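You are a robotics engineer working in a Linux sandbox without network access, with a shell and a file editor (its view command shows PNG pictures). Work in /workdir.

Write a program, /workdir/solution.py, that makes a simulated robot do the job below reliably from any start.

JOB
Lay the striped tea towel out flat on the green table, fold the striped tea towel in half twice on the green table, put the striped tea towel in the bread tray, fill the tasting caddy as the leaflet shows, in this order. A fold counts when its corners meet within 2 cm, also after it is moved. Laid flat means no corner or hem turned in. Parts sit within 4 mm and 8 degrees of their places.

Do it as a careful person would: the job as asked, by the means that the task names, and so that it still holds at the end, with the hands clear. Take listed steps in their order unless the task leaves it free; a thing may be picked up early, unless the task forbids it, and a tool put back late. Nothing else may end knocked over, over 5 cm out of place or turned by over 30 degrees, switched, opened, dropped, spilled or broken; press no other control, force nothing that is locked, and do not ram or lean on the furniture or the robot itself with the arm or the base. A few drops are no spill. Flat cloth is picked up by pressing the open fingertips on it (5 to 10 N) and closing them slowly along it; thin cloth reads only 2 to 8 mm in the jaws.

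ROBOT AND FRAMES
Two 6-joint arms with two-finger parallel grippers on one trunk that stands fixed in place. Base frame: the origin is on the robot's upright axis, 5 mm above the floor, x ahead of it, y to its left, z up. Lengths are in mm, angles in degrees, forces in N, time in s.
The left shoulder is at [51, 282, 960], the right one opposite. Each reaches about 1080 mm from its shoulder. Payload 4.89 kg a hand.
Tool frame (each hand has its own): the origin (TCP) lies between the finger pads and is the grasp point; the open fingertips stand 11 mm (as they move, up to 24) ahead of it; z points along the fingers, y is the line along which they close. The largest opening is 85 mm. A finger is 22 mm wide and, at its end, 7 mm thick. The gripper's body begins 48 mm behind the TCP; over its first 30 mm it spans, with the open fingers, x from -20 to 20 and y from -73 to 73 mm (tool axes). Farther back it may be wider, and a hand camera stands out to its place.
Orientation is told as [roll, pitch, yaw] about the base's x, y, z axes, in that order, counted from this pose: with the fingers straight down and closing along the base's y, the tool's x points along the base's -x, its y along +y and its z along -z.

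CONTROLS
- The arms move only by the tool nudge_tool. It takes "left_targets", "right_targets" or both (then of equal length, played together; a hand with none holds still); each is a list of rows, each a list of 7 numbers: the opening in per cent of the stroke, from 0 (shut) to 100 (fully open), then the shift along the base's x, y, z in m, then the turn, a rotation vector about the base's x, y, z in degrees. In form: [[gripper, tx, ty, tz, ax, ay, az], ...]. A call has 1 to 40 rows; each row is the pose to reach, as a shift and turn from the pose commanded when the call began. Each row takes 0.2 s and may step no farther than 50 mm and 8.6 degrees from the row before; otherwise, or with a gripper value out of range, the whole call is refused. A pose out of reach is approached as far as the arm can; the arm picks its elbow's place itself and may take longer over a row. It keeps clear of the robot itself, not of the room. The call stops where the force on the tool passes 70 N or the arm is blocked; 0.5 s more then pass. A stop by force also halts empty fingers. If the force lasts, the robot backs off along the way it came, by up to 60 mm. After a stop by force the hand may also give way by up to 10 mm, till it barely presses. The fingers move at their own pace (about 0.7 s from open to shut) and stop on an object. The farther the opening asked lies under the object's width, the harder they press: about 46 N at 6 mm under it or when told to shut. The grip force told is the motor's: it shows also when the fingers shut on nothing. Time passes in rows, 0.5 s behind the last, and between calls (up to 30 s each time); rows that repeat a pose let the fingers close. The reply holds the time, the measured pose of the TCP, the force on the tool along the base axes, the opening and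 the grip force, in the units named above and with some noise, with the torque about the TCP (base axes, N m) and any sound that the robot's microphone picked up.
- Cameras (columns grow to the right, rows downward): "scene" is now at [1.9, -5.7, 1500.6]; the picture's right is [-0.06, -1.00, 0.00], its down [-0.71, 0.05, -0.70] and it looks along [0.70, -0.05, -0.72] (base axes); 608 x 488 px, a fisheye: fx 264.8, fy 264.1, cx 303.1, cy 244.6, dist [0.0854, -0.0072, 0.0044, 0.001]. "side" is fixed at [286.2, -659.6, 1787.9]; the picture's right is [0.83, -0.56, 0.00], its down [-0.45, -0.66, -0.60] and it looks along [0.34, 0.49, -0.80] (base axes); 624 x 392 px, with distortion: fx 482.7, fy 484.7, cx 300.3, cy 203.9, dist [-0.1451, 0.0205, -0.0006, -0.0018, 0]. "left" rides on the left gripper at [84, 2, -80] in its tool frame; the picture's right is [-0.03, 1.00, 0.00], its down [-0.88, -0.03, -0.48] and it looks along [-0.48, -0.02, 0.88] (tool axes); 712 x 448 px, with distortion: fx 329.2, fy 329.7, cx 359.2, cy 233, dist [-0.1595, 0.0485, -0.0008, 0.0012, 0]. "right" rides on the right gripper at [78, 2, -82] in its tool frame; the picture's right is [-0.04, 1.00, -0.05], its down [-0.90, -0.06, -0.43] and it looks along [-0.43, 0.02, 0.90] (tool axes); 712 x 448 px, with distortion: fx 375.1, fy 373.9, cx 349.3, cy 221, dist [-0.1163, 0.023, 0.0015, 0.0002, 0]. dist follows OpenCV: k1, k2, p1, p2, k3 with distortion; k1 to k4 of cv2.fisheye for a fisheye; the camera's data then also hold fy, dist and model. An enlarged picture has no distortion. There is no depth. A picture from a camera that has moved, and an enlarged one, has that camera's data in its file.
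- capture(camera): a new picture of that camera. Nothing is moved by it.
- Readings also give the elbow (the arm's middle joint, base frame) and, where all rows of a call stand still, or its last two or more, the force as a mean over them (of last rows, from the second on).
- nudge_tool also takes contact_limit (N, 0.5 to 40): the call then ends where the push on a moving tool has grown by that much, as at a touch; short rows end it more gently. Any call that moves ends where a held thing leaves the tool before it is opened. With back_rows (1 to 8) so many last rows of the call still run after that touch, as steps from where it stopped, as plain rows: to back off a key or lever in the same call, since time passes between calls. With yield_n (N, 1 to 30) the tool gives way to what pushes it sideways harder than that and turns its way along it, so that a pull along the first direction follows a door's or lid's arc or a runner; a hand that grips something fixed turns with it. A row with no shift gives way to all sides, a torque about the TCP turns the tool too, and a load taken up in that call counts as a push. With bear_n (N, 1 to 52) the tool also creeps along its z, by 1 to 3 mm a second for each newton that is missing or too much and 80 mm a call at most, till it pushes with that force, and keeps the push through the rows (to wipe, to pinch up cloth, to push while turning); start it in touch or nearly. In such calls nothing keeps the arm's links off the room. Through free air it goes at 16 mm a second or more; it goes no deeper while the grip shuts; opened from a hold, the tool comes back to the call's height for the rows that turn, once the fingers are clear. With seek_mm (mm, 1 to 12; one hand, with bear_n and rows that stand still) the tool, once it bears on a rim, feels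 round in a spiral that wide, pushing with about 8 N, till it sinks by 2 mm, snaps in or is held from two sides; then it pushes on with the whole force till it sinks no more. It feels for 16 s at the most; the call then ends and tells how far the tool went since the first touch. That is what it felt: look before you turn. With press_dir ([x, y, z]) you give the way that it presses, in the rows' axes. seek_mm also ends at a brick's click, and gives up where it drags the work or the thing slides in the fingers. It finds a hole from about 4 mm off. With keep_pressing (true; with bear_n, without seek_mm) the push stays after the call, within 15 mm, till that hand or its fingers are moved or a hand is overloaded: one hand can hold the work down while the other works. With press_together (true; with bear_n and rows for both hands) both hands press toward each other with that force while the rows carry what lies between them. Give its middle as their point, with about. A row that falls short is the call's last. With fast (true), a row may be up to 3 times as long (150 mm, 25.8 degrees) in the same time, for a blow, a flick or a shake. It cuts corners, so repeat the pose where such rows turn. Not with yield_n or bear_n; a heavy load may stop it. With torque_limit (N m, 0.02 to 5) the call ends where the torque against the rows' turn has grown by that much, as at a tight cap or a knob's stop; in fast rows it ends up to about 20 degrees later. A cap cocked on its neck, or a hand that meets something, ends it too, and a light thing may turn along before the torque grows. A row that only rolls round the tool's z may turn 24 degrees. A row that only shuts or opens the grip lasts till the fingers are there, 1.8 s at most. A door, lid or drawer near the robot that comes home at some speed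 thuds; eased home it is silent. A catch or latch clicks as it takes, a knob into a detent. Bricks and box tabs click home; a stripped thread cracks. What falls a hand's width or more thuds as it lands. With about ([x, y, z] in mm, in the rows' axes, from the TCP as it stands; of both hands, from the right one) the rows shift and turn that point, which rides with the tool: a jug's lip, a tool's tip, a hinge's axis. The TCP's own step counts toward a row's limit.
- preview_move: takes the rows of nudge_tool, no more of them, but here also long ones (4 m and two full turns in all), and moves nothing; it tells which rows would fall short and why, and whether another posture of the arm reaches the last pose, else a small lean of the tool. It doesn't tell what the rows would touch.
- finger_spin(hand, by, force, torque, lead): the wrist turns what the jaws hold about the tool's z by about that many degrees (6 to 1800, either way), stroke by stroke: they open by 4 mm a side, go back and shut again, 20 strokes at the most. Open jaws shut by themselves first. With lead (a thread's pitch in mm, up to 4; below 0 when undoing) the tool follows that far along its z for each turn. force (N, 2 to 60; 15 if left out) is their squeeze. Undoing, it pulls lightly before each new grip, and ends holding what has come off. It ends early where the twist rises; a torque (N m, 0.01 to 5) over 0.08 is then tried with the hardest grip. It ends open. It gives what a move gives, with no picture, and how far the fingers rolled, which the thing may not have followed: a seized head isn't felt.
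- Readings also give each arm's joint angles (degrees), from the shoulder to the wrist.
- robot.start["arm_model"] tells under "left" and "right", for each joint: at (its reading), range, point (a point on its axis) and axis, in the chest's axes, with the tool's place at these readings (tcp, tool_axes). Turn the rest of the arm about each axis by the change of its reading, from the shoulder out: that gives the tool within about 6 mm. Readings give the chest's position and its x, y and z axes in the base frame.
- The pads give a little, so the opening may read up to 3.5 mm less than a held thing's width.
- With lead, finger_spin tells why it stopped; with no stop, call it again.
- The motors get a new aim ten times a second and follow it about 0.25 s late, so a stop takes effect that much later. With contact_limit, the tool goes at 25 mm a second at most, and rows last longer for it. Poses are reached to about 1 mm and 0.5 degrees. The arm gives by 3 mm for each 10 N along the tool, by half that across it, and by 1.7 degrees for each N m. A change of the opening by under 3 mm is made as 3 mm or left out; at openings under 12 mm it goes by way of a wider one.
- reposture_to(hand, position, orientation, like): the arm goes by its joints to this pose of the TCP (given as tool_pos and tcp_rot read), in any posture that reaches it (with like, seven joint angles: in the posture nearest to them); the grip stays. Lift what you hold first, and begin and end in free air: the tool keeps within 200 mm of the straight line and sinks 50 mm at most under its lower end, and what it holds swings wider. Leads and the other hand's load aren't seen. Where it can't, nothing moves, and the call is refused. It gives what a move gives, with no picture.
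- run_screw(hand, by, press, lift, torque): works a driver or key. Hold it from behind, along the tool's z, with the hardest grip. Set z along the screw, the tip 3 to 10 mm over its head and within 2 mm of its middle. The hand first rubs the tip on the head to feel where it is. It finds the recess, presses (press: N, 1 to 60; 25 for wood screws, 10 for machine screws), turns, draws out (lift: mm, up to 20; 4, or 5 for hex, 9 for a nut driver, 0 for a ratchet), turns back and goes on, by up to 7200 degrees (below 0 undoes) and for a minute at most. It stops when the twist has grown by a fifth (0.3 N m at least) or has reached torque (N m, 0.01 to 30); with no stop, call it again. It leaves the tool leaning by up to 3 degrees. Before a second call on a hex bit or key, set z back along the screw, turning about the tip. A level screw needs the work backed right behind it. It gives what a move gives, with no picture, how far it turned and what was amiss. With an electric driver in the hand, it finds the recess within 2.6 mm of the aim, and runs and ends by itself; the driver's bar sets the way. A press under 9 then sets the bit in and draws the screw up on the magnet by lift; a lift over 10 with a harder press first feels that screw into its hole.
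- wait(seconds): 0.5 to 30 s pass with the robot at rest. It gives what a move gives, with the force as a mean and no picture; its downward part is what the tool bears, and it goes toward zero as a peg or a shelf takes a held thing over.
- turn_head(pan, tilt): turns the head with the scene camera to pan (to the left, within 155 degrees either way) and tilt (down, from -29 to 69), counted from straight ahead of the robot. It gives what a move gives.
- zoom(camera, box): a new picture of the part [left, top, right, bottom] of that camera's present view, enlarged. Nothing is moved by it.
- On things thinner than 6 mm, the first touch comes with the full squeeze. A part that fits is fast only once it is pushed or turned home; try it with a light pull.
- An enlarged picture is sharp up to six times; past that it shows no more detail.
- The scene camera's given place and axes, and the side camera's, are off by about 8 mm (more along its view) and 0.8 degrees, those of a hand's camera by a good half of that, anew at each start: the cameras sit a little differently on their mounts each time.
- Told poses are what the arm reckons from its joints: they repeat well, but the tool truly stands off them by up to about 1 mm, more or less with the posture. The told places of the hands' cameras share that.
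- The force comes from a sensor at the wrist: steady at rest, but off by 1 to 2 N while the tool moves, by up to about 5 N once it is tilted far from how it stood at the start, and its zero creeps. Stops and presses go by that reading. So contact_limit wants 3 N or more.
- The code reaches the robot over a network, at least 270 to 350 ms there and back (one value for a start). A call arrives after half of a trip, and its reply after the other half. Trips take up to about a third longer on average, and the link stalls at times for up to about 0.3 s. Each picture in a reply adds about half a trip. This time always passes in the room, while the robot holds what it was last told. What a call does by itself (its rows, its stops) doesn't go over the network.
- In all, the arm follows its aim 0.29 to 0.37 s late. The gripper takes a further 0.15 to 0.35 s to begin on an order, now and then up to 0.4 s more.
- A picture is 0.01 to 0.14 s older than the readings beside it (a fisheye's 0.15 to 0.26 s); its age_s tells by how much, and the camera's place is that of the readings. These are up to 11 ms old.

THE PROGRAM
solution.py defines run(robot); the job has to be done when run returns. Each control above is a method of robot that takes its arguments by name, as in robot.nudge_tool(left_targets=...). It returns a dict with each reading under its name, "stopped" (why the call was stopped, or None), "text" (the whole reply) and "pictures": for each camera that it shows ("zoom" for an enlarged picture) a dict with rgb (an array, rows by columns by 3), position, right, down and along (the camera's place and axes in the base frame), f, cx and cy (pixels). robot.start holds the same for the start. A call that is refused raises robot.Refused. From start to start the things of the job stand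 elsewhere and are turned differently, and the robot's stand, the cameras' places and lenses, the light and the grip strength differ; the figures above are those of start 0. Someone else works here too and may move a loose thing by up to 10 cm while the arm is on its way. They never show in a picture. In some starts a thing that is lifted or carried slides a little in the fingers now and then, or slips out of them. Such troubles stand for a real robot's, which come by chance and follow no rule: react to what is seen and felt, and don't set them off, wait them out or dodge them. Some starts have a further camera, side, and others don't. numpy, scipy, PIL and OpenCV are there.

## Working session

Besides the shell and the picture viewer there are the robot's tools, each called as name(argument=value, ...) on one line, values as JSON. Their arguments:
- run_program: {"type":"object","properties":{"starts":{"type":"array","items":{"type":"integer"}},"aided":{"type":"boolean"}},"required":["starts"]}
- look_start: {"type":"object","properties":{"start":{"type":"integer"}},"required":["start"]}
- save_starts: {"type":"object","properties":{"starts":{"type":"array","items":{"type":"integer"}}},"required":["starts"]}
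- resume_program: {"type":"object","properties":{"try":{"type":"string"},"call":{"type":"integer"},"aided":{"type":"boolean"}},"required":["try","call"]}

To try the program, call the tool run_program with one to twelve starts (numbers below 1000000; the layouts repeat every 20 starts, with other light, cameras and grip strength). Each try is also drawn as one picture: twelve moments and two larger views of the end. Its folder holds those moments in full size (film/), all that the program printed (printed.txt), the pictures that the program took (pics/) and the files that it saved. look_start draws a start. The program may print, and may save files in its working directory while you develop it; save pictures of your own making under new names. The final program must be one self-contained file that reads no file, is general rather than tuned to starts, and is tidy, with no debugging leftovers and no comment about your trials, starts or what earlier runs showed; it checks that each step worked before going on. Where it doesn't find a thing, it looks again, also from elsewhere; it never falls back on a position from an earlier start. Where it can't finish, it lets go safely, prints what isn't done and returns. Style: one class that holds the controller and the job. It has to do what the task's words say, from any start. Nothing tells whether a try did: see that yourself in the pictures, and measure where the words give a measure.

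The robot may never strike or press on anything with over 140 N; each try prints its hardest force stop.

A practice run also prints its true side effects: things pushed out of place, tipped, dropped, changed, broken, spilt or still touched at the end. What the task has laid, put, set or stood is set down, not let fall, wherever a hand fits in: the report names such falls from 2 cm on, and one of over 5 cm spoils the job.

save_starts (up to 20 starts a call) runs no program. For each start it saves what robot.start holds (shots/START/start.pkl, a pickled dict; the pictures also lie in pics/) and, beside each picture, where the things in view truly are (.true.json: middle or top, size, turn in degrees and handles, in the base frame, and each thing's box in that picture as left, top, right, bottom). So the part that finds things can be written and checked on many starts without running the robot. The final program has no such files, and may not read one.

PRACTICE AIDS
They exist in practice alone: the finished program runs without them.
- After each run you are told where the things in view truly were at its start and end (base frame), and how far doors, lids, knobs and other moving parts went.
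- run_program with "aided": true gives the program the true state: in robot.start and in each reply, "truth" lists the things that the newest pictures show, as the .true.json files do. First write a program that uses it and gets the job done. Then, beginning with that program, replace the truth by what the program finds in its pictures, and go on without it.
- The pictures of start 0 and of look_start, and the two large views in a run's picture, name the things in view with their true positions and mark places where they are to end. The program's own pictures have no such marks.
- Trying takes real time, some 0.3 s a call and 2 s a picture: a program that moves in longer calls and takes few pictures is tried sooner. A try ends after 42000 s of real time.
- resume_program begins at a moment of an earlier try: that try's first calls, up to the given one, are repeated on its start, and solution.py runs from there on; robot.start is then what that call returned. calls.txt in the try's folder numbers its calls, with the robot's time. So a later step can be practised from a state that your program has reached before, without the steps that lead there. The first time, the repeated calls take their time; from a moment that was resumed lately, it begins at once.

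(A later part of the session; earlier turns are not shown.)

View /workdir/v/a.png

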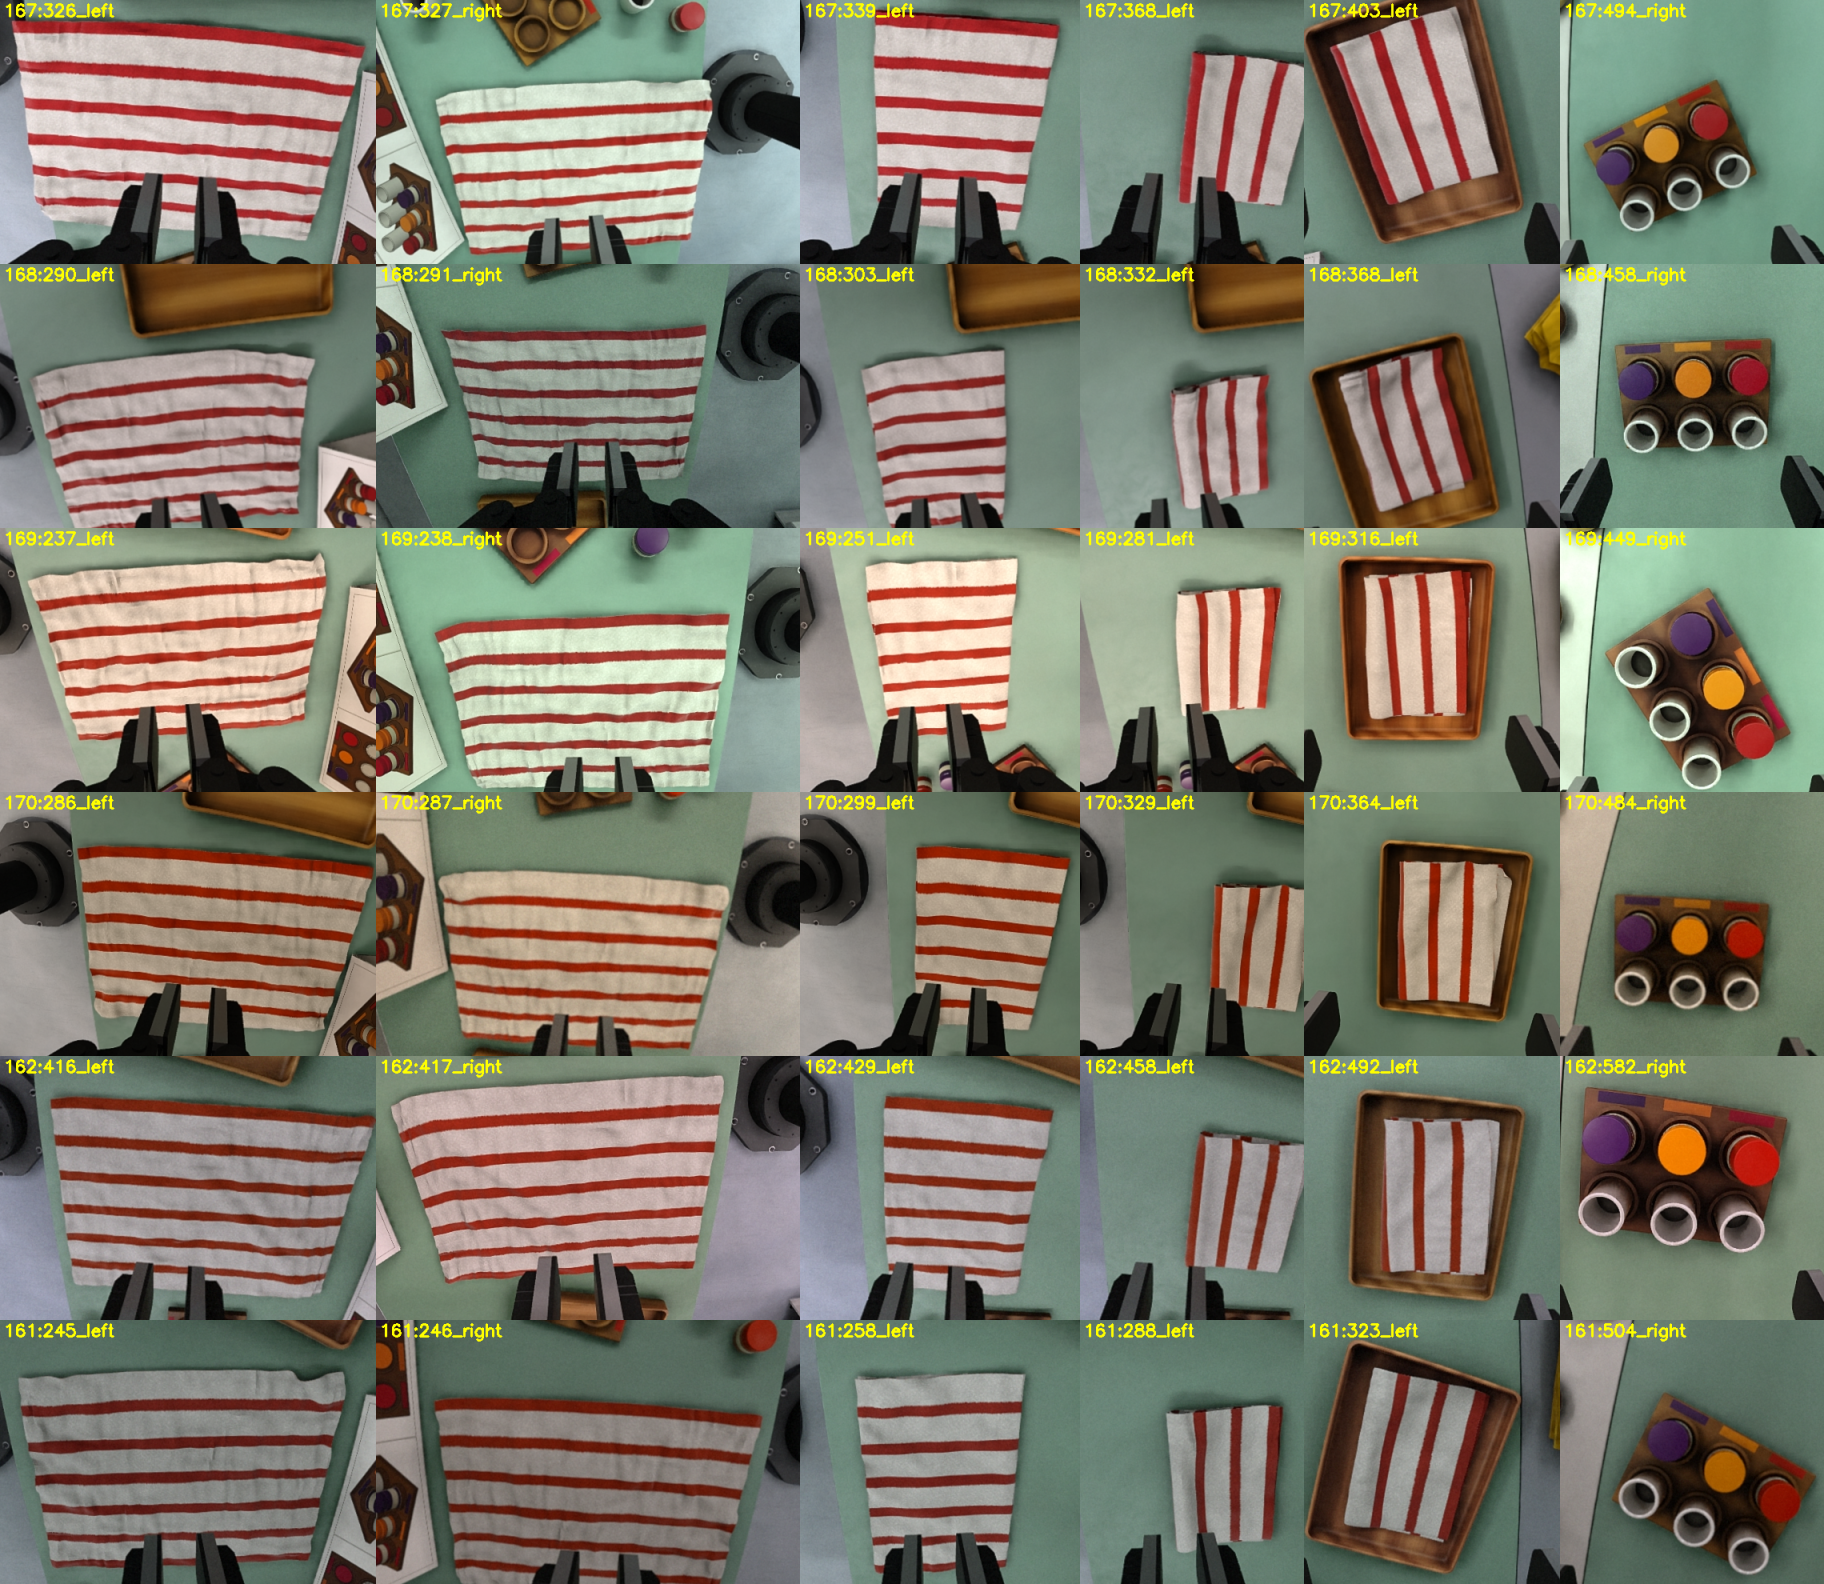

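```bash
cd /workdir && sed -n 1,150p src/s_fold.py; cat src/d_towel.py
```

```text
    # ------------------------------------------------------------ folding

    def halve(self, towel):
        """Lift the towel by its middle line, so that the halves hang together, and draw them onto the table."""
        corners = self.spread_corners(towel)
        crease = unit(corners[0] + corners[3] - corners[1] - corners[2])
        holds = self.plan_pinch([(hem_point(towel, corners.mean(axis=0), way) - 22 * way, bearing(-way))
                                 for way in (crease, -crease)], strict=3)
        if not holds:
            return
        self.hover(holds)
        if self.bare_cells([self.look("left")], cloth_points(towel, 8)[None, ::20], NAP)[0].mean() > 0.05:
            return
        lacking = holds
        for attempt in range(3):
            self.pinch(lacking, PINCH + 5 * attempt)
            self.debug("pinched", [self.gap(hand) for hand in HANDS])
            lacking = {hand: holds[hand] for hand in holds if not self.has_cloth(hand) or self.gap(hand) < 0.9}
            if not lacking:
                break
        left, right = holds["left"][:2], holds["right"][:2]
        middle, spin = (left + right) / 2, wrap(self.ahead + 90 - bearing(left - right))
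        hang, before, back = dist(corners[0], corners[3]) / 2, self.spot(-45, self.bed), -heading(self.ahead)
        up = [(middle + share * (before - middle), hang + 50, share * spin, 0 * back) for share in np.linspace(0, 1, 5)]
        down = [(self.spot(depth, self.bed), height, spin, lean * back)
                for depth, height, lean in ((40, 45, 16), (hang, 22, 40), (hang + 30, 4, 40))]
        if (len(self.holders()) == 2 and self.carry_line(holds, up[0], speed=80, settle=1) and self.debug("up") is None
                and self.carry_line(holds, *up[1:], (before, 70, spin, 0 * back), speed=110, settle=2)
                and self.carry_line(holds, *down, speed=90, settle=1)):
            self.let_go(HANDS, 22.0)
        self.put_down()

    def quarter_turn(self, towel, spin):
        """Turn the folded towel, which lies crossways, where it has the most room; tell how it lies then."""
        room = self.room_map(self.relief(self.parts))[0]
        goal = max((self.spot(160, self.bed + aside) for aside in sorted(range(-40, 41, 5), key=abs)),
                   key=lambda place: min(room[self.cell_of(place)], 200))
        for _ in range(3):
            corners = self.corners_of(towel)
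            depth, width = side_lengths(corners).mean(axis=1)
            if depth > width:
                break
            angle = bearing(corners[0] + corners[3] - corners[1] - corners[2]) - 90
            spots = np.outer([1, -1], [np.copysign(depth / 2 - 28, spin), 76])
            strokes = [placed(spots, corners.mean(axis=0), angle),
                       *(placed(spots, goal, turned) for turned in np.linspace(angle, self.ahead + spin, 6))]
            self.rub(dict(zip(HANDS, np.swapaxes(strokes, 0, 1))), self.ahead + spin - angle)
            towel = self.see_towel(130.0)
        return towel

    def take_end(self, towel, grips, overhang):
        """Slide the near end of the folded towel over the table's edge and grip all its layers.

        Each hand grips at a share of that end, counted from the left. Tell where the near and the far
        corners then lie on the table, the left ones first.
        """
        lengths = side_lengths(self.corners_of(towel))[0]
        for attempt in range(7):
            corners = self.on_table(self.corners_of(towel))
            fars = corners[[3, 2]]
            nears = np.array([far + length * unit(near - far) for near, far, length in zip(corners, fars, lengths)])
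            near, far = nears.mean(axis=0), fars.mean(axis=0)
            self.debug("ends", nears.ravel(), fars.ravel())
            if max(abs(near[0] + overhang), abs(bearing(far - near))) > 3 + attempt:
                self.slide_towel(self.spot(*(near + far) / 2), self.ahead + bearing(far - near),
                                 self.spot(lengths.mean() / 2 - overhang, self.bed), -bearing(far - near))
            elif self.take_overhang({hand: np.interp(share, [0, 1], nears[:, 1]) for hand, share in grips.items()}):
                self.debug("pinched", [self.gap(hand) for hand in grips])
                return nears, fars
            else:
                self.let_go(grips)
            towel = self.see_towel(130.0)
        raise Trouble("the folded towel could not be gripped")

    def hem_shift(self, view, left, right):
        """How far beyond its former corners a view shows the left part of the far hem."""
        along = unit(right - left)
        bare = self.bare_cells([view], left + grid((-15, 10), (30, 60)) @ [across(along), along], NAP)[0]
        return max(np.median(np.argmax(bare, axis=1)) - 15, 0)

    def turn_over(self, towel):
        """Take the near end of the once folded towel and lay it, in a slack arc, on the far end.

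        The hands go a little beyond that, since the outer layer has the longer way round the fold.
        """
        tracks, ends, ahead = {}, {}, heading(self.ahead)
        nears, fars = self.take_end(towel, {"left": 0.12, "right": 0.88}, OVERHANG)
        aside = (fars - nears)[:, 1] @ [0.7, 0.3] + 5
        for hand, near, far in zip(HANDS, nears[:, 0], fars[:, 0]):
            start = self.hold(hand)
            depth, left = self.on_table(start)
            ends[hand] = np.r_[self.spot(far + 4 - (depth - near), left + aside), 9, start[3], -EDGE_LEAN * ahead]
            tracks[hand] = [raised(start + share * (ends[hand] - start), rise * (far - near))
                            for share, rise in ((0.15, 0.17), (0.5, 0.35), (0.85, 0.17))]
        self.lead(tracks, speed=70, settle=1)
        slid = self.hem_shift(self.look("left"), *(self.spot(*far) for far in fars))
        self.debug("aloft", slid)
        self.lead({hand: [end + [*slid * ahead, 0, 0, 0, 0]] for hand, end in ends.items()}, speed=70, settle=1)
        self.debug("down", [self.gap(hand) for hand in HANDS])
        self.let_go(HANDS, 22.0)

    def misfit(self, towel, depth, width):
        """By how much the folded towel's outline is off the size that it has where its edges meet."""
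        excess = np.sort(cv2.minAreaRect(outline(towel["mask"]))[1]) - [depth, width]
        self.debug("folded", excess, depth, width)
        return abs(excess).max()

    def hem_falls_short(self, towel):
        """Whether the upper half's hem shows as a line on the halved towel, well behind the lower half's."""
        left, right = self.corners_of(towel)[:2]
        along = unit(right - left)
        strip = at(left + grid((5, 5), (48, dist(left, right) - 5)) @ [across(along), along], self.floor + NAP)
        images, seen = zip(*(sample(view, strip) for view in towel["views"]))
        edges = [abs(cv2.Sobel(shades(image)[..., 0], cv2.CV_32F, 1, 0) / 4).clip(0, 0.2) for image in images]
        edge = np.average(edges, axis=0, weights=[shrink(part, 3) + 1e-3 for part in seen])
        edge = np.pad(edge - ndimage.median_filter(edge, (1, 15)), ((0, 0), (20, 0)))
        rows = np.arange(len(edge))
        clarity = max(edge[rows, np.rint(np.linspace(*ends, len(rows))).astype(int) + 15].mean()
                      for ends in itertools.product(range(-14, 42), repeat=2) if max(ends) > 12)
        self.debug("top hem", 1000 * clarity)
        return clarity > 0.037

    def fold_twice(self, towel, tolerance):
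        """Halve the towel's length, then its width; tell how it lies then, or None if its edges do not meet."""
        length = (side_lengths(self.spread_corners(towel)).max(axis=1) * [1, TOWEL_SHAPE]).max()
        width = length / TOWEL_SHAPE
        for _ in range(3):
            self.halve(towel)
            towel = self.draw_clear(self.see_towel(130.0))
            if not self.is_spread(towel, 1.2):
                break
        askew = borders(towel, *self.corners_of(towel)[:2])[0] > tolerance - 3
        if askew or self.misfit(towel, length / 2, width) > tolerance or self.hem_falls_short(towel):
            return None
        self.turn_over(self.quarter_turn(towel, -90))
        towel = self.see_towel(130.0)
        return None if self.misfit(towel, width / 2, length / 2) > tolerance else towel

    # ------------------------------------------------------------ into the tray

    def follow_tray(self, view):
        """Find the tray again by its rim, whatever lies in it; tell whether it has moved."""
        signs = np.ones(self.top.shape, np.float32)
        for height in (TRAY_FLOOR, TRAY_HEIGHT):
            image, seen = sample(view, at(self.cells, self.floor + height))
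            tint = shades(image) - view["table"]
            signs = np.minimum(signs, seen * (is_wood(tint).astype(np.float32) - is_table(tint)))
        middle, angle, *sides = self.tray
        near, fits = np.linalg.norm(self.cells - middle, axis=-1) < 120, []


# ---------------------------------------------------------------- the towel in pictures

TOWEL_LENGTH, TOWEL_WIDTH = 415.0, 285.0
TOWEL_SHAPE = 1.405  # length by width of its outline, at any size
STRIPE_PITCH, STRIPE_WIDTH = 47.5, 13.0
NAP = 5.0         # height of the cloth's face over the table
PINCH = 40.0      # opening from which the fingers gather cloth
HIGH = 450.0      # height at which the towel hangs free from two hands
WIDEST = 405.0    # span that leaves a diagonal just slack
OVERHANG = 26.0   # how far a hem is slid over the table's edge to be gripped
TIP_OVERHANGS = (35.0, 45.0, 65.0, 85.0)  # the same for a corner, at first and after each miss
EDGE_LEAN = 48.0  # lean of the hand that grips it there
PACKET_GRIP = 0.35  # the folded towel is carried off its middle, or its loose corners would flop over
PRESS = {"bear_n": 10, "press_dir": [0, 0, -1]}


def tips(mask):
    """The convex points of an outline in a 1 mm map, as (point, bearing into the cloth, angle)."""
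    line = ndimage.gaussian_filter1d(outline(mask), 1.5, axis=0, mode="wrap")
    back, on = (np.roll(line, shift, axis=0) - line for shift in (20, -20))
    first, second = (np.degrees(np.arctan2(v[:, 1], v[:, 0])) for v in (back, on))
    angle = (second - first) % 360
    peaks = np.flatnonzero((angle == ndimage.minimum_filter1d(angle, 25, mode="wrap")) & (angle < 168))
    return [(line[k], first[k] + angle[k] / 2, angle[k]) for k in peaks]


def match_corner(cloth, red, point, inward):
    """How well a tip looks like a true corner, with stripes along one hem, and the bearing of its short hem."""
    along, over = np.meshgrid(np.arange(-10.0, 38, 4), np.arange(-11.0, 58, 2))
    inside = (along > 0) & (over > 0)
    nearness = np.exp(-np.hypot(along, over) / 45)
    apexes = point + grid((-4, -4), (5, 5), 2).reshape(-1, 2)
    matches = []
    for red_hem, side, swing in itertools.product((True, False), (1, -1), range(-24, 25, 6)):
        stripe = inside & ((over if red_hem else -over) % STRIPE_PITCH < STRIPE_WIDTH)
        long, short = inward + swing - side * 45, inward + swing + side * 45
        spots = apexes[:, None] + (along[..., None] * heading(long) + over[..., None] * heading(short)).reshape(-1, 2)
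        has_cloth, has_red = (cv2.remap(image, spots.astype(np.float32), None, cv2.INTER_LINEAR) for image in (cloth, red))
        likeness = 1.0
        for region, seen in ((along < 0, 1 - has_cloth), (over < 0, 1 - has_cloth), (stripe, has_red),
                             (inside & ~stripe, has_cloth * (1 - has_red))):
            weights = (region * nearness).ravel()
            likeness = likeness * (seen @ weights) / weights.sum()
        matches.append((float(likeness.max()), short))
    return max(matches)


def quadrangle(mask):
    """The corners of the four straight lines that an outline follows best."""
    line = outline(mask)
    corners = cv2.boxPoints(cv2.minAreaRect(line)).astype(float)
    for _ in range(2):
        sides = []
        for a, b in zip(corners, np.roll(corners, -1, axis=0)):
            along, off = placed(line - a, 0.0, -bearing(b - a)).T
            near = line[(abs(along / dist(a, b) - 0.5) < 0.45) & (abs(off) < 40)]
            sides.append(cv2.fitLine(near if len(near) > 5 else np.float32([a, b]), cv2.DIST_L1, 0, 0.01, 0.001)[:, 0])
        normals = [np.array([across(side[:2]) for side in pair]) for pair in zip(np.roll(sides, 1, axis=0), sides)]
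        corners = np.array([np.linalg.lstsq(n, [n[0] @ a[2:], n[1] @ b[2:]], rcond=None)[0]
                            for n, a, b in zip(normals, np.roll(sides, 1, axis=0), sides)], float)
    return np.clip(corners, 0, len(mask))


def hem_point(towel, inside, direction):
    """Where a straight way from a point inside leaves the cloth."""
    line, cloth = along_line(towel, "mask", inside, inside + 300 * direction)
    return line[np.argmax(cloth < 0.5)]


def skew(corners):
    """By how much a quadrangle is out of square; below 0 where the diagonal from corner 1 to 3 is the shorter."""
    a, b, c, d = corners
    return wrap(bearing(c + d - a - b) + 90 - bearing(a + d - b - c), 180)


def read_tips(mask, red, low):
    """The tips of the towel's outline, each with the bearings of the cloth behind it and of its short hem."""
    cloth, found = np.argwhere(mask)[:, ::-1], []
    for point, inward, angle in tips(mask):
        likeness, short = match_corner(mask.astype(np.float32), red, point, inward)
        behind = cloth[np.linalg.norm(cloth - point, axis=1) < 55].mean(axis=0)
        found.append({"point": low + point, "inward": bearing(behind - point), "angle": angle,
                      "likeness": likeness, "short": short})
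    return found


def stripe_hull(mask, red, depth):
    """The cloth before the table's edge, which is told from the floor by its stripes only."""
    stripes = ndimage.binary_propagation(red & mask & (depth < 30), mask=red & (depth < 30))
    hull = np.zeros(mask.shape, np.uint8)
    if (stripes & (depth < 0)).any():
        cv2.fillConvexPoly(hull, cv2.convexHull(np.int32(np.argwhere(stripes)[:, ::-1])), 1)
    return (hull > 0) & (depth < 5)


def cloth_points(towel, margin=0):
    """The points of the table that the towel covers, so far inside its outline."""
    return towel["low"] + np.argwhere(shrink(towel["mask"], margin))[:, ::-1]


def along_line(towel, layer, start, end):
    """The points of a line, and what one of the towel's maps holds there."""
    line = np.linspace(start, end, int(dist(start, end)) + 2)
    return line, cv2.remap(towel[layer].astype(np.float32), np.float32([line - towel["low"]]), None, cv2.INTER_LINEAR)[0]


def side_lengths(corners):
    """The lengths of a quadrangle's left and right side, and of its near and far side."""
    a, b, c, d = corners
    return np.array([[dist(a, d), dist(b, c)], [dist(a, b), dist(d, c)]])


def with_hems(corners):
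    """A quadrangle's corners, each with the directions of its short and its long hem."""
    return [(corner, unit(corners[k ^ 1] - corner), unit(corners[3 - k] - corner)) for k, corner in enumerate(corners)]


def borders(towel, left, right):
    """How much farther the cloth reaches at a short hem's left and right end than its six stripes account for."""
    along = unit(right - left)
    cloth, red = (np.mean([along_line(towel, layer, left - 25 * along + inward, right + 25 * along + inward)[1]
                           for inward in np.outer(range(8, 45, 3), across(along))], axis=0) for layer in ("mask", "red"))
    labels, count = ndimage.label(ndimage.binary_opening(red > 0.3, iterations=2))
    if count != 6:
        return np.zeros(2)
    stripes = np.ravel(ndimage.center_of_mass(red, labels, range(1, 7))) + 0.5
    first, last = 50 - cloth[:50].sum(), len(cloth) - 50 + cloth[-50:].sum()
    red_left = stripes[0] - first < last - stripes[-1]
    inner = stripes[1:] if red_left else stripes[:-1]
    middle = inner.mean() - (STRIPE_WIDTH if red_left else -STRIPE_WIDTH) / 2
    return np.array([middle - first, last - middle]) - 3 * np.diff(inner).mean()
```

```bash
cd /workdir && grep -l "END done" runs/*/log.txt | tr '\n' ' '; echo; cat folds.py; echo ----; cat src/q_cloth.py
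```

```text
runs/039_start40/log.txt runs/039_start41/log.txt runs/039_start42/log.txt runs/039_start43/log.txt runs/039_start44/log.txt runs/039_start47/log.txt runs/050_start45/log.txt runs/050_start46/log.txt runs/050_start48/log.txt runs/050_start49/log.txt runs/050_start50/log.txt runs/050_start51/log.txt runs/051_start45/log.txt runs/051_start46/log.txt runs/051_start49/log.txt runs/051_start52/log.txt runs/051_start53/log.txt runs/051_start54/log.txt runs/054_start53/log.txt runs/055_start55/log.txt runs/055_start56/log.txt runs/055_start57/log.txt runs/055_start58/log.txt runs/055_start59/log.txt runs/055_start60/log.txt runs/056_start53/log.txt runs/057_start53/log.txt runs/058_start61/log.txt runs/058_start62/log.txt runs/058_start63/log.txt runs/058_start64/log.txt runs/058_start65/log.txt runs/058_start66/log.txt runs/058_start67/log.txt runs/058_start68/log.txt runs/058_start69/log.txt runs/058_start70/log.txt runs/059_start71/log.txt runs/059_start72/log.txt runs/059_start73/log.txt runs/059_start74/log.txt runs/059_start75/log.txt runs/059_start76/log.txt runs/059_start77/log.txt runs/059_start78/log.txt runs/059_start79/log.txt runs/059_start80/log.txt runs/059_start87/log.txt runs/059_start89/log.txt runs/073_start103/log.txt runs/073_start104/log.txt runs/073_start105/log.txt runs/073_start106/log.txt runs/073_start107/log.txt runs/073_start108/log.txt runs/073_start109/log.txt runs/073_start110/log.txt runs/073_start111/log.txt runs/073_start112/log.txt runs/073_start58/log.txt runs/073_start99/log.txt 
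import sys,glob,numpy as np,itertools
for d in sorted(sum((glob.glob('runs/'+a+'*') for a in sys.argv[1:]),[])):
    out=[];tc=None;pin=before=''
    for l in open(d+'/log.txt'):
        if ' TRUE ' in l: C=np.array(eval(l.split('TRUE')[1].split('open')[0])); o=l.split('open')[1].split()[0]
        if l.startswith('TC top'): tc=np.array(eval(l[7:].split(']]')[0]+']]'))
        if l.startswith('DBG pinched'): pin=l[12:].strip(); before=o
        if l.startswith(('DBG folded','DBG tray','END')):
            D=lambda a,b:round(np.linalg.norm(C[a]-C[b]))
            s=f"{l.split()[1]} {before+' '+pin if 'fold' in l else ''} open {o} 03:{D(0,3)} 12:{D(1,2)} 01:{D(0,1)} 23:{D(2,3)} 02:{D(0,2)} 13:{D(1,3)} {l[11:].split(']')[0] if 'fold' in l else ''}"
            if 'fold' in l and D(0,1)<100:
                top=[1,2] if near in(1,2) else [0,3]; s+=f" top-bottom {(2*tc[top].mean(0)-2*tc.mean(0)).round().tolist()}"
            out.append(s)
        if l.startswith('DBG down'): near=tc[:,0].argmin()
    print(d[5:]); print('  '+'\n  '.join(out))
----

    # ------------------------------------------------------------ handling cloth
    # A "hold" is the fingertips' x, y and height over the table, the yaw, and the lean as a plane vector.

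    def waypoint(self, hold, opening):
        return self.fingertips(hold[:2], hold[2], attitude(hold[3], np.hypot(*hold[4:]), bearing(hold[4:])), opening)

    def hold(self, hand):
        """The hold that a hand has now."""
        position, axes = self.aim[hand]
        tip = position + tip_reach(self.opening[hand]) * axes[:, 2]
        height = position[2] - self.fingertips(tip, 0.0, axes, self.opening[hand])[0][2]
        lean = np.degrees(np.arccos(min(-axes[2, 2], 1.0))) * unit(axes[:2, 2])
        return np.array([*tip[:2], height, self.wrist_yaw(hand, position, axes), *lean])

    def ease(self, holds, before, ground):
        """Lean the hands, near to what the holds wish, so that they reach and keep off each other and the things."""
        def leant(leans):
            return {hand: np.r_[holds[hand][:4], lean] for hand, lean in zip(holds, leans.reshape(-1, 2))}

        def faults(leans):
            poses = {hand: (*self.aim[hand], self.opening[hand]) for hand in HANDS}
            poses.update({hand: self.waypoint(hold, self.opening[hand]) for hand, hold in leant(leans).items()})
            balls = {hand: self.balls(hand, *poses[hand]) for hand in HANDS}
            short = [22 - ball_gap(*balls.values())]
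            for hand in holds:
                bulk = balls[hand][balls[hand][:, 3] > 20]
                short += [2 * (14 - self.slack(hand, *poses[hand][:2])),
                          10 - (bulk[:, 2] - bulk[:, 3] - self.floor - ground[self.cell_of(bulk)]).min()]
            return np.r_[np.maximum(short, 0), 0.15 * (leans - wish), 0.15 * (leans - start)]

        wish, start = (np.concatenate([source[hand][4:] for hand in holds]) for source in (holds, before))
        return leant(optimize.least_squares(faults, start + 0.1, xtol=1e-3, ftol=1e-3, max_nfev=25).x)

    def lead(self, tracks, **options):
        """Lead the fingertips through equally many holds, over what is in their way; tell whether they got there."""
        ground = cv2.dilate(self.relief(self.parts), disc(30 / CELL))
        ground[self.on_table(self.cells)[..., 0] < -45] = -500
        lowest = 1.25 * cv2.dilate(self.relief(self.parts), disc(18 / CELL))
        last = eased = {hand: self.hold(hand) for hand in tracks}
        paths = {hand: [] for hand in tracks}
        for holds in zip(*tracks.values()):
            change = {hand: np.asarray(hold) - last[hand] for hand, hold in zip(tracks, holds)}
            count = 1 + int(max(max(np.linalg.norm(c[:3]) / 80, abs(c[3]) / 15) for c in change.values()))
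            for left in range(count, 0, -1):
                clear = {}
                for hand in tracks:
                    step = change[hand] / count
                    last = {**last, hand: last[hand] + step}
                    near = last[hand][:2] + np.linspace(-1, left > 1, 17)[:, None] * step[:2]
                    clear[hand] = np.r_[last[hand][:2], max(last[hand][2], *lowest[self.cell_of(near)]), last[hand][3:]]
                eased = self.ease(clear, eased, ground)
                for hand in tracks:
                    paths[hand].append(self.waypoint(eased[hand], self.opening[hand]))
        return self.move(paths, **options) and self.arrived({hand: path[-1] for hand, path in paths.items()})

    def pinch_choices(self, hand, place, yaw, strict, room):
        """The holds in which a hand can pinch at a place, as (cost, hold, balls), the best first."""
        choices = []
        for spin, lean in itertools.product(range(-180, 180, 15), (0, 12, -12, 22, -22, 30, -30, -38)):
            pose = self.fingertips(place, 2.0, attitude(yaw + spin, lean, yaw + spin), PINCH)
            turned = self.wrist_yaw(hand, *pose[:2])
            if self.slack(hand, pose[0] + 50 * UP, pose[1]) > 8 and abs(turned - self.straight(hand, *pose[:2])) < 155:
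                balls = self.balls(hand, *pose)
                free = self.clearance(room, balls)
                if free > 2:
                    cost = strict * abs(wrap(spin, 180)) + 0.05 * abs(spin) + 0.7 * abs(lean) + 3 * max(12 - free, 0)
                    choices.append((cost, np.array([*place, 0.0, turned, *lean * heading(turned)]), balls))
        return sorted(choices, key=lambda choice: choice[0])

    def plan_pinch(self, spots, hands=HANDS, strict=0.3):
        """Hands and holds, in the order of one or two (place, yaw) spots, for pinching there; or None."""
        room, plans = self.room_map(self.relief(self.parts)), []
        for order in itertools.permutations(hands, len(spots)):
            crossed = -sum(SIDE[hand] * self.on_table(place)[1] for hand, (place, _) in zip(order, spots))
            if crossed > 60 and len(spots) > 1:
                continue
            choices = [self.pinch_choices(hand, *spot, strict, room) for hand, spot in zip(order, spots)]
            if len(spots) == 1:
                other = OTHER[order[0]]
                pose = (*self.aim[other], 0.0) if self.has_cloth(other) else self.rest(other)
                choices.append([(0.0, None, self.balls(other, *pose))])
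            for pick in sorted(itertools.product(*choices), key=lambda p: p[0][0] + p[1][0]):
                if ball_gap(pick[0][2], pick[1][2]) > 16:
                    plans.append((pick[0][0] + pick[1][0] + 0.2 * crossed,
                                  {hand: choice[1] for hand, choice in zip(order, pick)}))
                    break
        return min(plans, key=lambda plan: plan[0], default=(0, None))[1]

    def has_cloth(self, hand):
        return self.opening[hand] == 0 and self.gap(hand) > 0.45

    def pinch(self, holds, opening):
        """From above, press the open fingertips on the cloth and close them slowly; tell whether all have hold of it."""
        paths = {hand: [self.waypoint(raised(hold, height), opening) for height in (50, 13)]
                 for hand, hold in holds.items()}
        self.move(paths, speed=120)
        if not self.arrived({hand: path[-1] for hand, path in paths.items()}):
            return False
        openings = [opening] * 7 + [*np.arange(opening, 14, -7.5), 0.0, 0.0]
        self.play({hand: [(*self.aim[hand], width) for width in openings] for hand in holds}, **PRESS)
        return all(self.has_cloth(hand) for hand in holds)

    def let_go(self, hands, opening=PINCH):
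        """Open the fingers and draw them out of the cloth."""
        holds = {hand: self.hold(hand) for hand in hands}
        self.move({hand: [self.waypoint(hold, opening)] for hand, hold in holds.items()}, settle=2)
        self.lead({hand: [hold + [*-share * hold[4:], height, 0, 0, 0] for share, height in ((0.8, 14), (1, 90))]
                   for hand, hold in holds.items()}, speed=80)

    def hover(self, holds):
        """Bring open hands over their holds; a hand with nothing to do rests."""
        goals = {hand: self.rest(hand) for hand in HANDS if not self.has_cloth(hand)}
        for hand, hold in holds.items():
            goals[hand] = self.waypoint(hold + [-10, 35 * SIDE[hand], 125, 0, 0, 0], PINCH)
        self.travel(goals, settle=1)

    def holders(self):
        return [hand for hand in HANDS if self.has_cloth(hand)]

    def take_overhang(self, lefts, facing=None):
        """Grip cloth that stands over the table's near edge by its faces, which leaves no crease."""
        def lower_tip(hand, depth, height, opening):
            axes = attitude(self.ahead + self.facing[hand], EDGE_LEAN, self.ahead)
            upward = axes[:, 1] * np.sign(axes[2, 1])
            tip = at(self.spot(depth, lefts[hand]), self.floor + height)
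            return tip + opening / 2 * upward - tip_reach(opening) * axes[:, 2], axes, opening

        def through(*stages, **options):
            return self.move({hand: [lower_tip(hand, *stage) for stage in stages] for hand in lefts}, **options)

        self.facing.update({hand: facing or -SIDE[hand] * 90 for hand in lefts})
        if not self.travel({hand: lower_tip(hand, -45, 40, 76.0) for hand in lefts}):
            return False
        through((-45, -36, 76.0), (-16, -36, 76.0), speed=120)
        through((-4, -36, 76.0), speed=25, contact_limit=4)
        through((-4, 4, 76.0), speed=60)
        through(*[(-3, 9, opening) for opening in (66.0, 56.0, 46.0, 36.0, 26.0, 16.0, 0.0)], settle=2)
        return all(self.has_cloth(hand) for hand in lefts)

    def carry_line(self, holds, *stages, **options):
        """Lead hands as one through stages of (middle, height, turn from the holds, lean); tell whether all hold on."""
        middle = np.mean([hold[:2] for hold in holds.values()], axis=0)
        self.lead({hand: [np.array([*placed(hold[:2] - middle, place, spin), height, hold[3] + spin, *lean])
                          for place, height, spin, lean in stages] for hand, hold in holds.items()}, **options)
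        return len(self.holders()) == len(holds)

    def poise(self, strokes, openings, spin=0.0):
        """Bring the fingertips just over the starts of strokes, leant to reach their ends; tell if they got there."""
        starts, ends = ({hand: np.array([*strokes[hand][k], height, self.hold(hand)[3] + turned, 0, 0]) for hand in HANDS}
                        for k, height, turned in ((0, 13, -spin / 2), (-1, 50, spin / 2)))
        self.move({hand: [(None, None, openings.get(hand, 0.0))] for hand in HANDS})
        for hand, end in self.ease(ends, ends, np.zeros(self.top.shape)).items():
            starts[hand][4:] = 1.15 * end[4:]
        return self.lead({hand: [raised(hold, 50), hold] for hand, hold in starts.items()}, speed=180)

    def lift_off(self):
        self.move({hand: [(self.aim[hand][0] + 40 * UP, None, None), (self.aim[hand][0] + 60 * UP, None, 14.0)]
                   for hand in HANDS}, speed=120)

    def rub(self, strokes, spin=0.0):
        """Press both hands' shut fingers on the cloth and draw it along strokes of equally many points.

        From the strokes' second point on, the hands turn by spin.
        """
        if self.poise(strokes, {}, spin):
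            legs = np.linalg.norm(np.diff(list(strokes.values()), axis=1), axis=-1).max(axis=0)
            rows = {}
            for hand, stroke in strokes.items():
                steps = np.zeros((len(stroke), 6))
                steps[:, :2], steps[1:, 3] = stroke - stroke[0], np.linspace(0, spin, len(legs))
                parts = [np.linspace(*steps[k:k + 2], 3 + int(leg / max(6, legs.sum() / (35 - 3 * len(legs)))))
                         for k, leg in enumerate(legs)]
                rows[hand] = [self.waypoint(self.hold(hand) + step, 0.0) for step in np.vstack([steps[[0] * 5], *parts])]
            self.play(rows, **PRESS)
        self.lift_off()

    def sweep(self, corner, hem, side):
        """Hold the towel down with one hand, and with the other stroke open a corner that is turned up."""
        hand, holder = HANDS if hem @ heading(self.ahead + 90) < 0 else HANDS[::-1]
        inward = unit(hem + side)
        if self.poise({hand: [corner + 75 * inward], holder: [corner + 190 * hem + 70 * side]}, {holder: 24.0}):
            self.move({holder: [(None, None, None)]}, settle=7, keep_pressing=True, **PRESS)
            self.lead({hand: [np.r_[corner + way * inward, 5, self.hold(hand)[3:]] for way in (75, -10)]}, speed=40)
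        self.lift_off()

    def slide(self, hand, start, goal, spin, opening=85.0):
        """Press open fingertips on the towel at a hold, and slide and turn it; a hand that holds it goes along."""
        if not self.travel({hand: self.waypoint(raised(start, 16), opening)}):
            return False
        for _ in range(3):
            self.move({hand: [(None, None, None)]}, settle=6, **PRESS)
            if self.force(hand)[2] > 6.5:
                break
        shift = goal - start[:2]
        paths = {other: [(self.aim[other][0] + at(shift, 0.0), None, None)] for other in self.holders()}
        end = self.hold(hand) + [*shift, -len(paths), spin, 0, 0]
        self.move({**paths, hand: [self.waypoint(end, opening)]}, speed=50, **({} if paths else PRESS))
        self.move({hand: [(self.aim[hand][0] + 60 * UP, None, None)]}, speed=120)
        return True

    def slide_towel(self, middle, direction, goal, spin):
        """Slide and turn the towel with the left hand's fingertips, set in a line along a direction."""
        outward = self.outward("left", middle)
        yaw = wrap(direction + 90 + spin / 2 - outward, 180) + outward - spin / 2
        self.retire("right")
        self.slide("left", np.array([*middle, 0, yaw, 0, 0]), goal, spin)
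```

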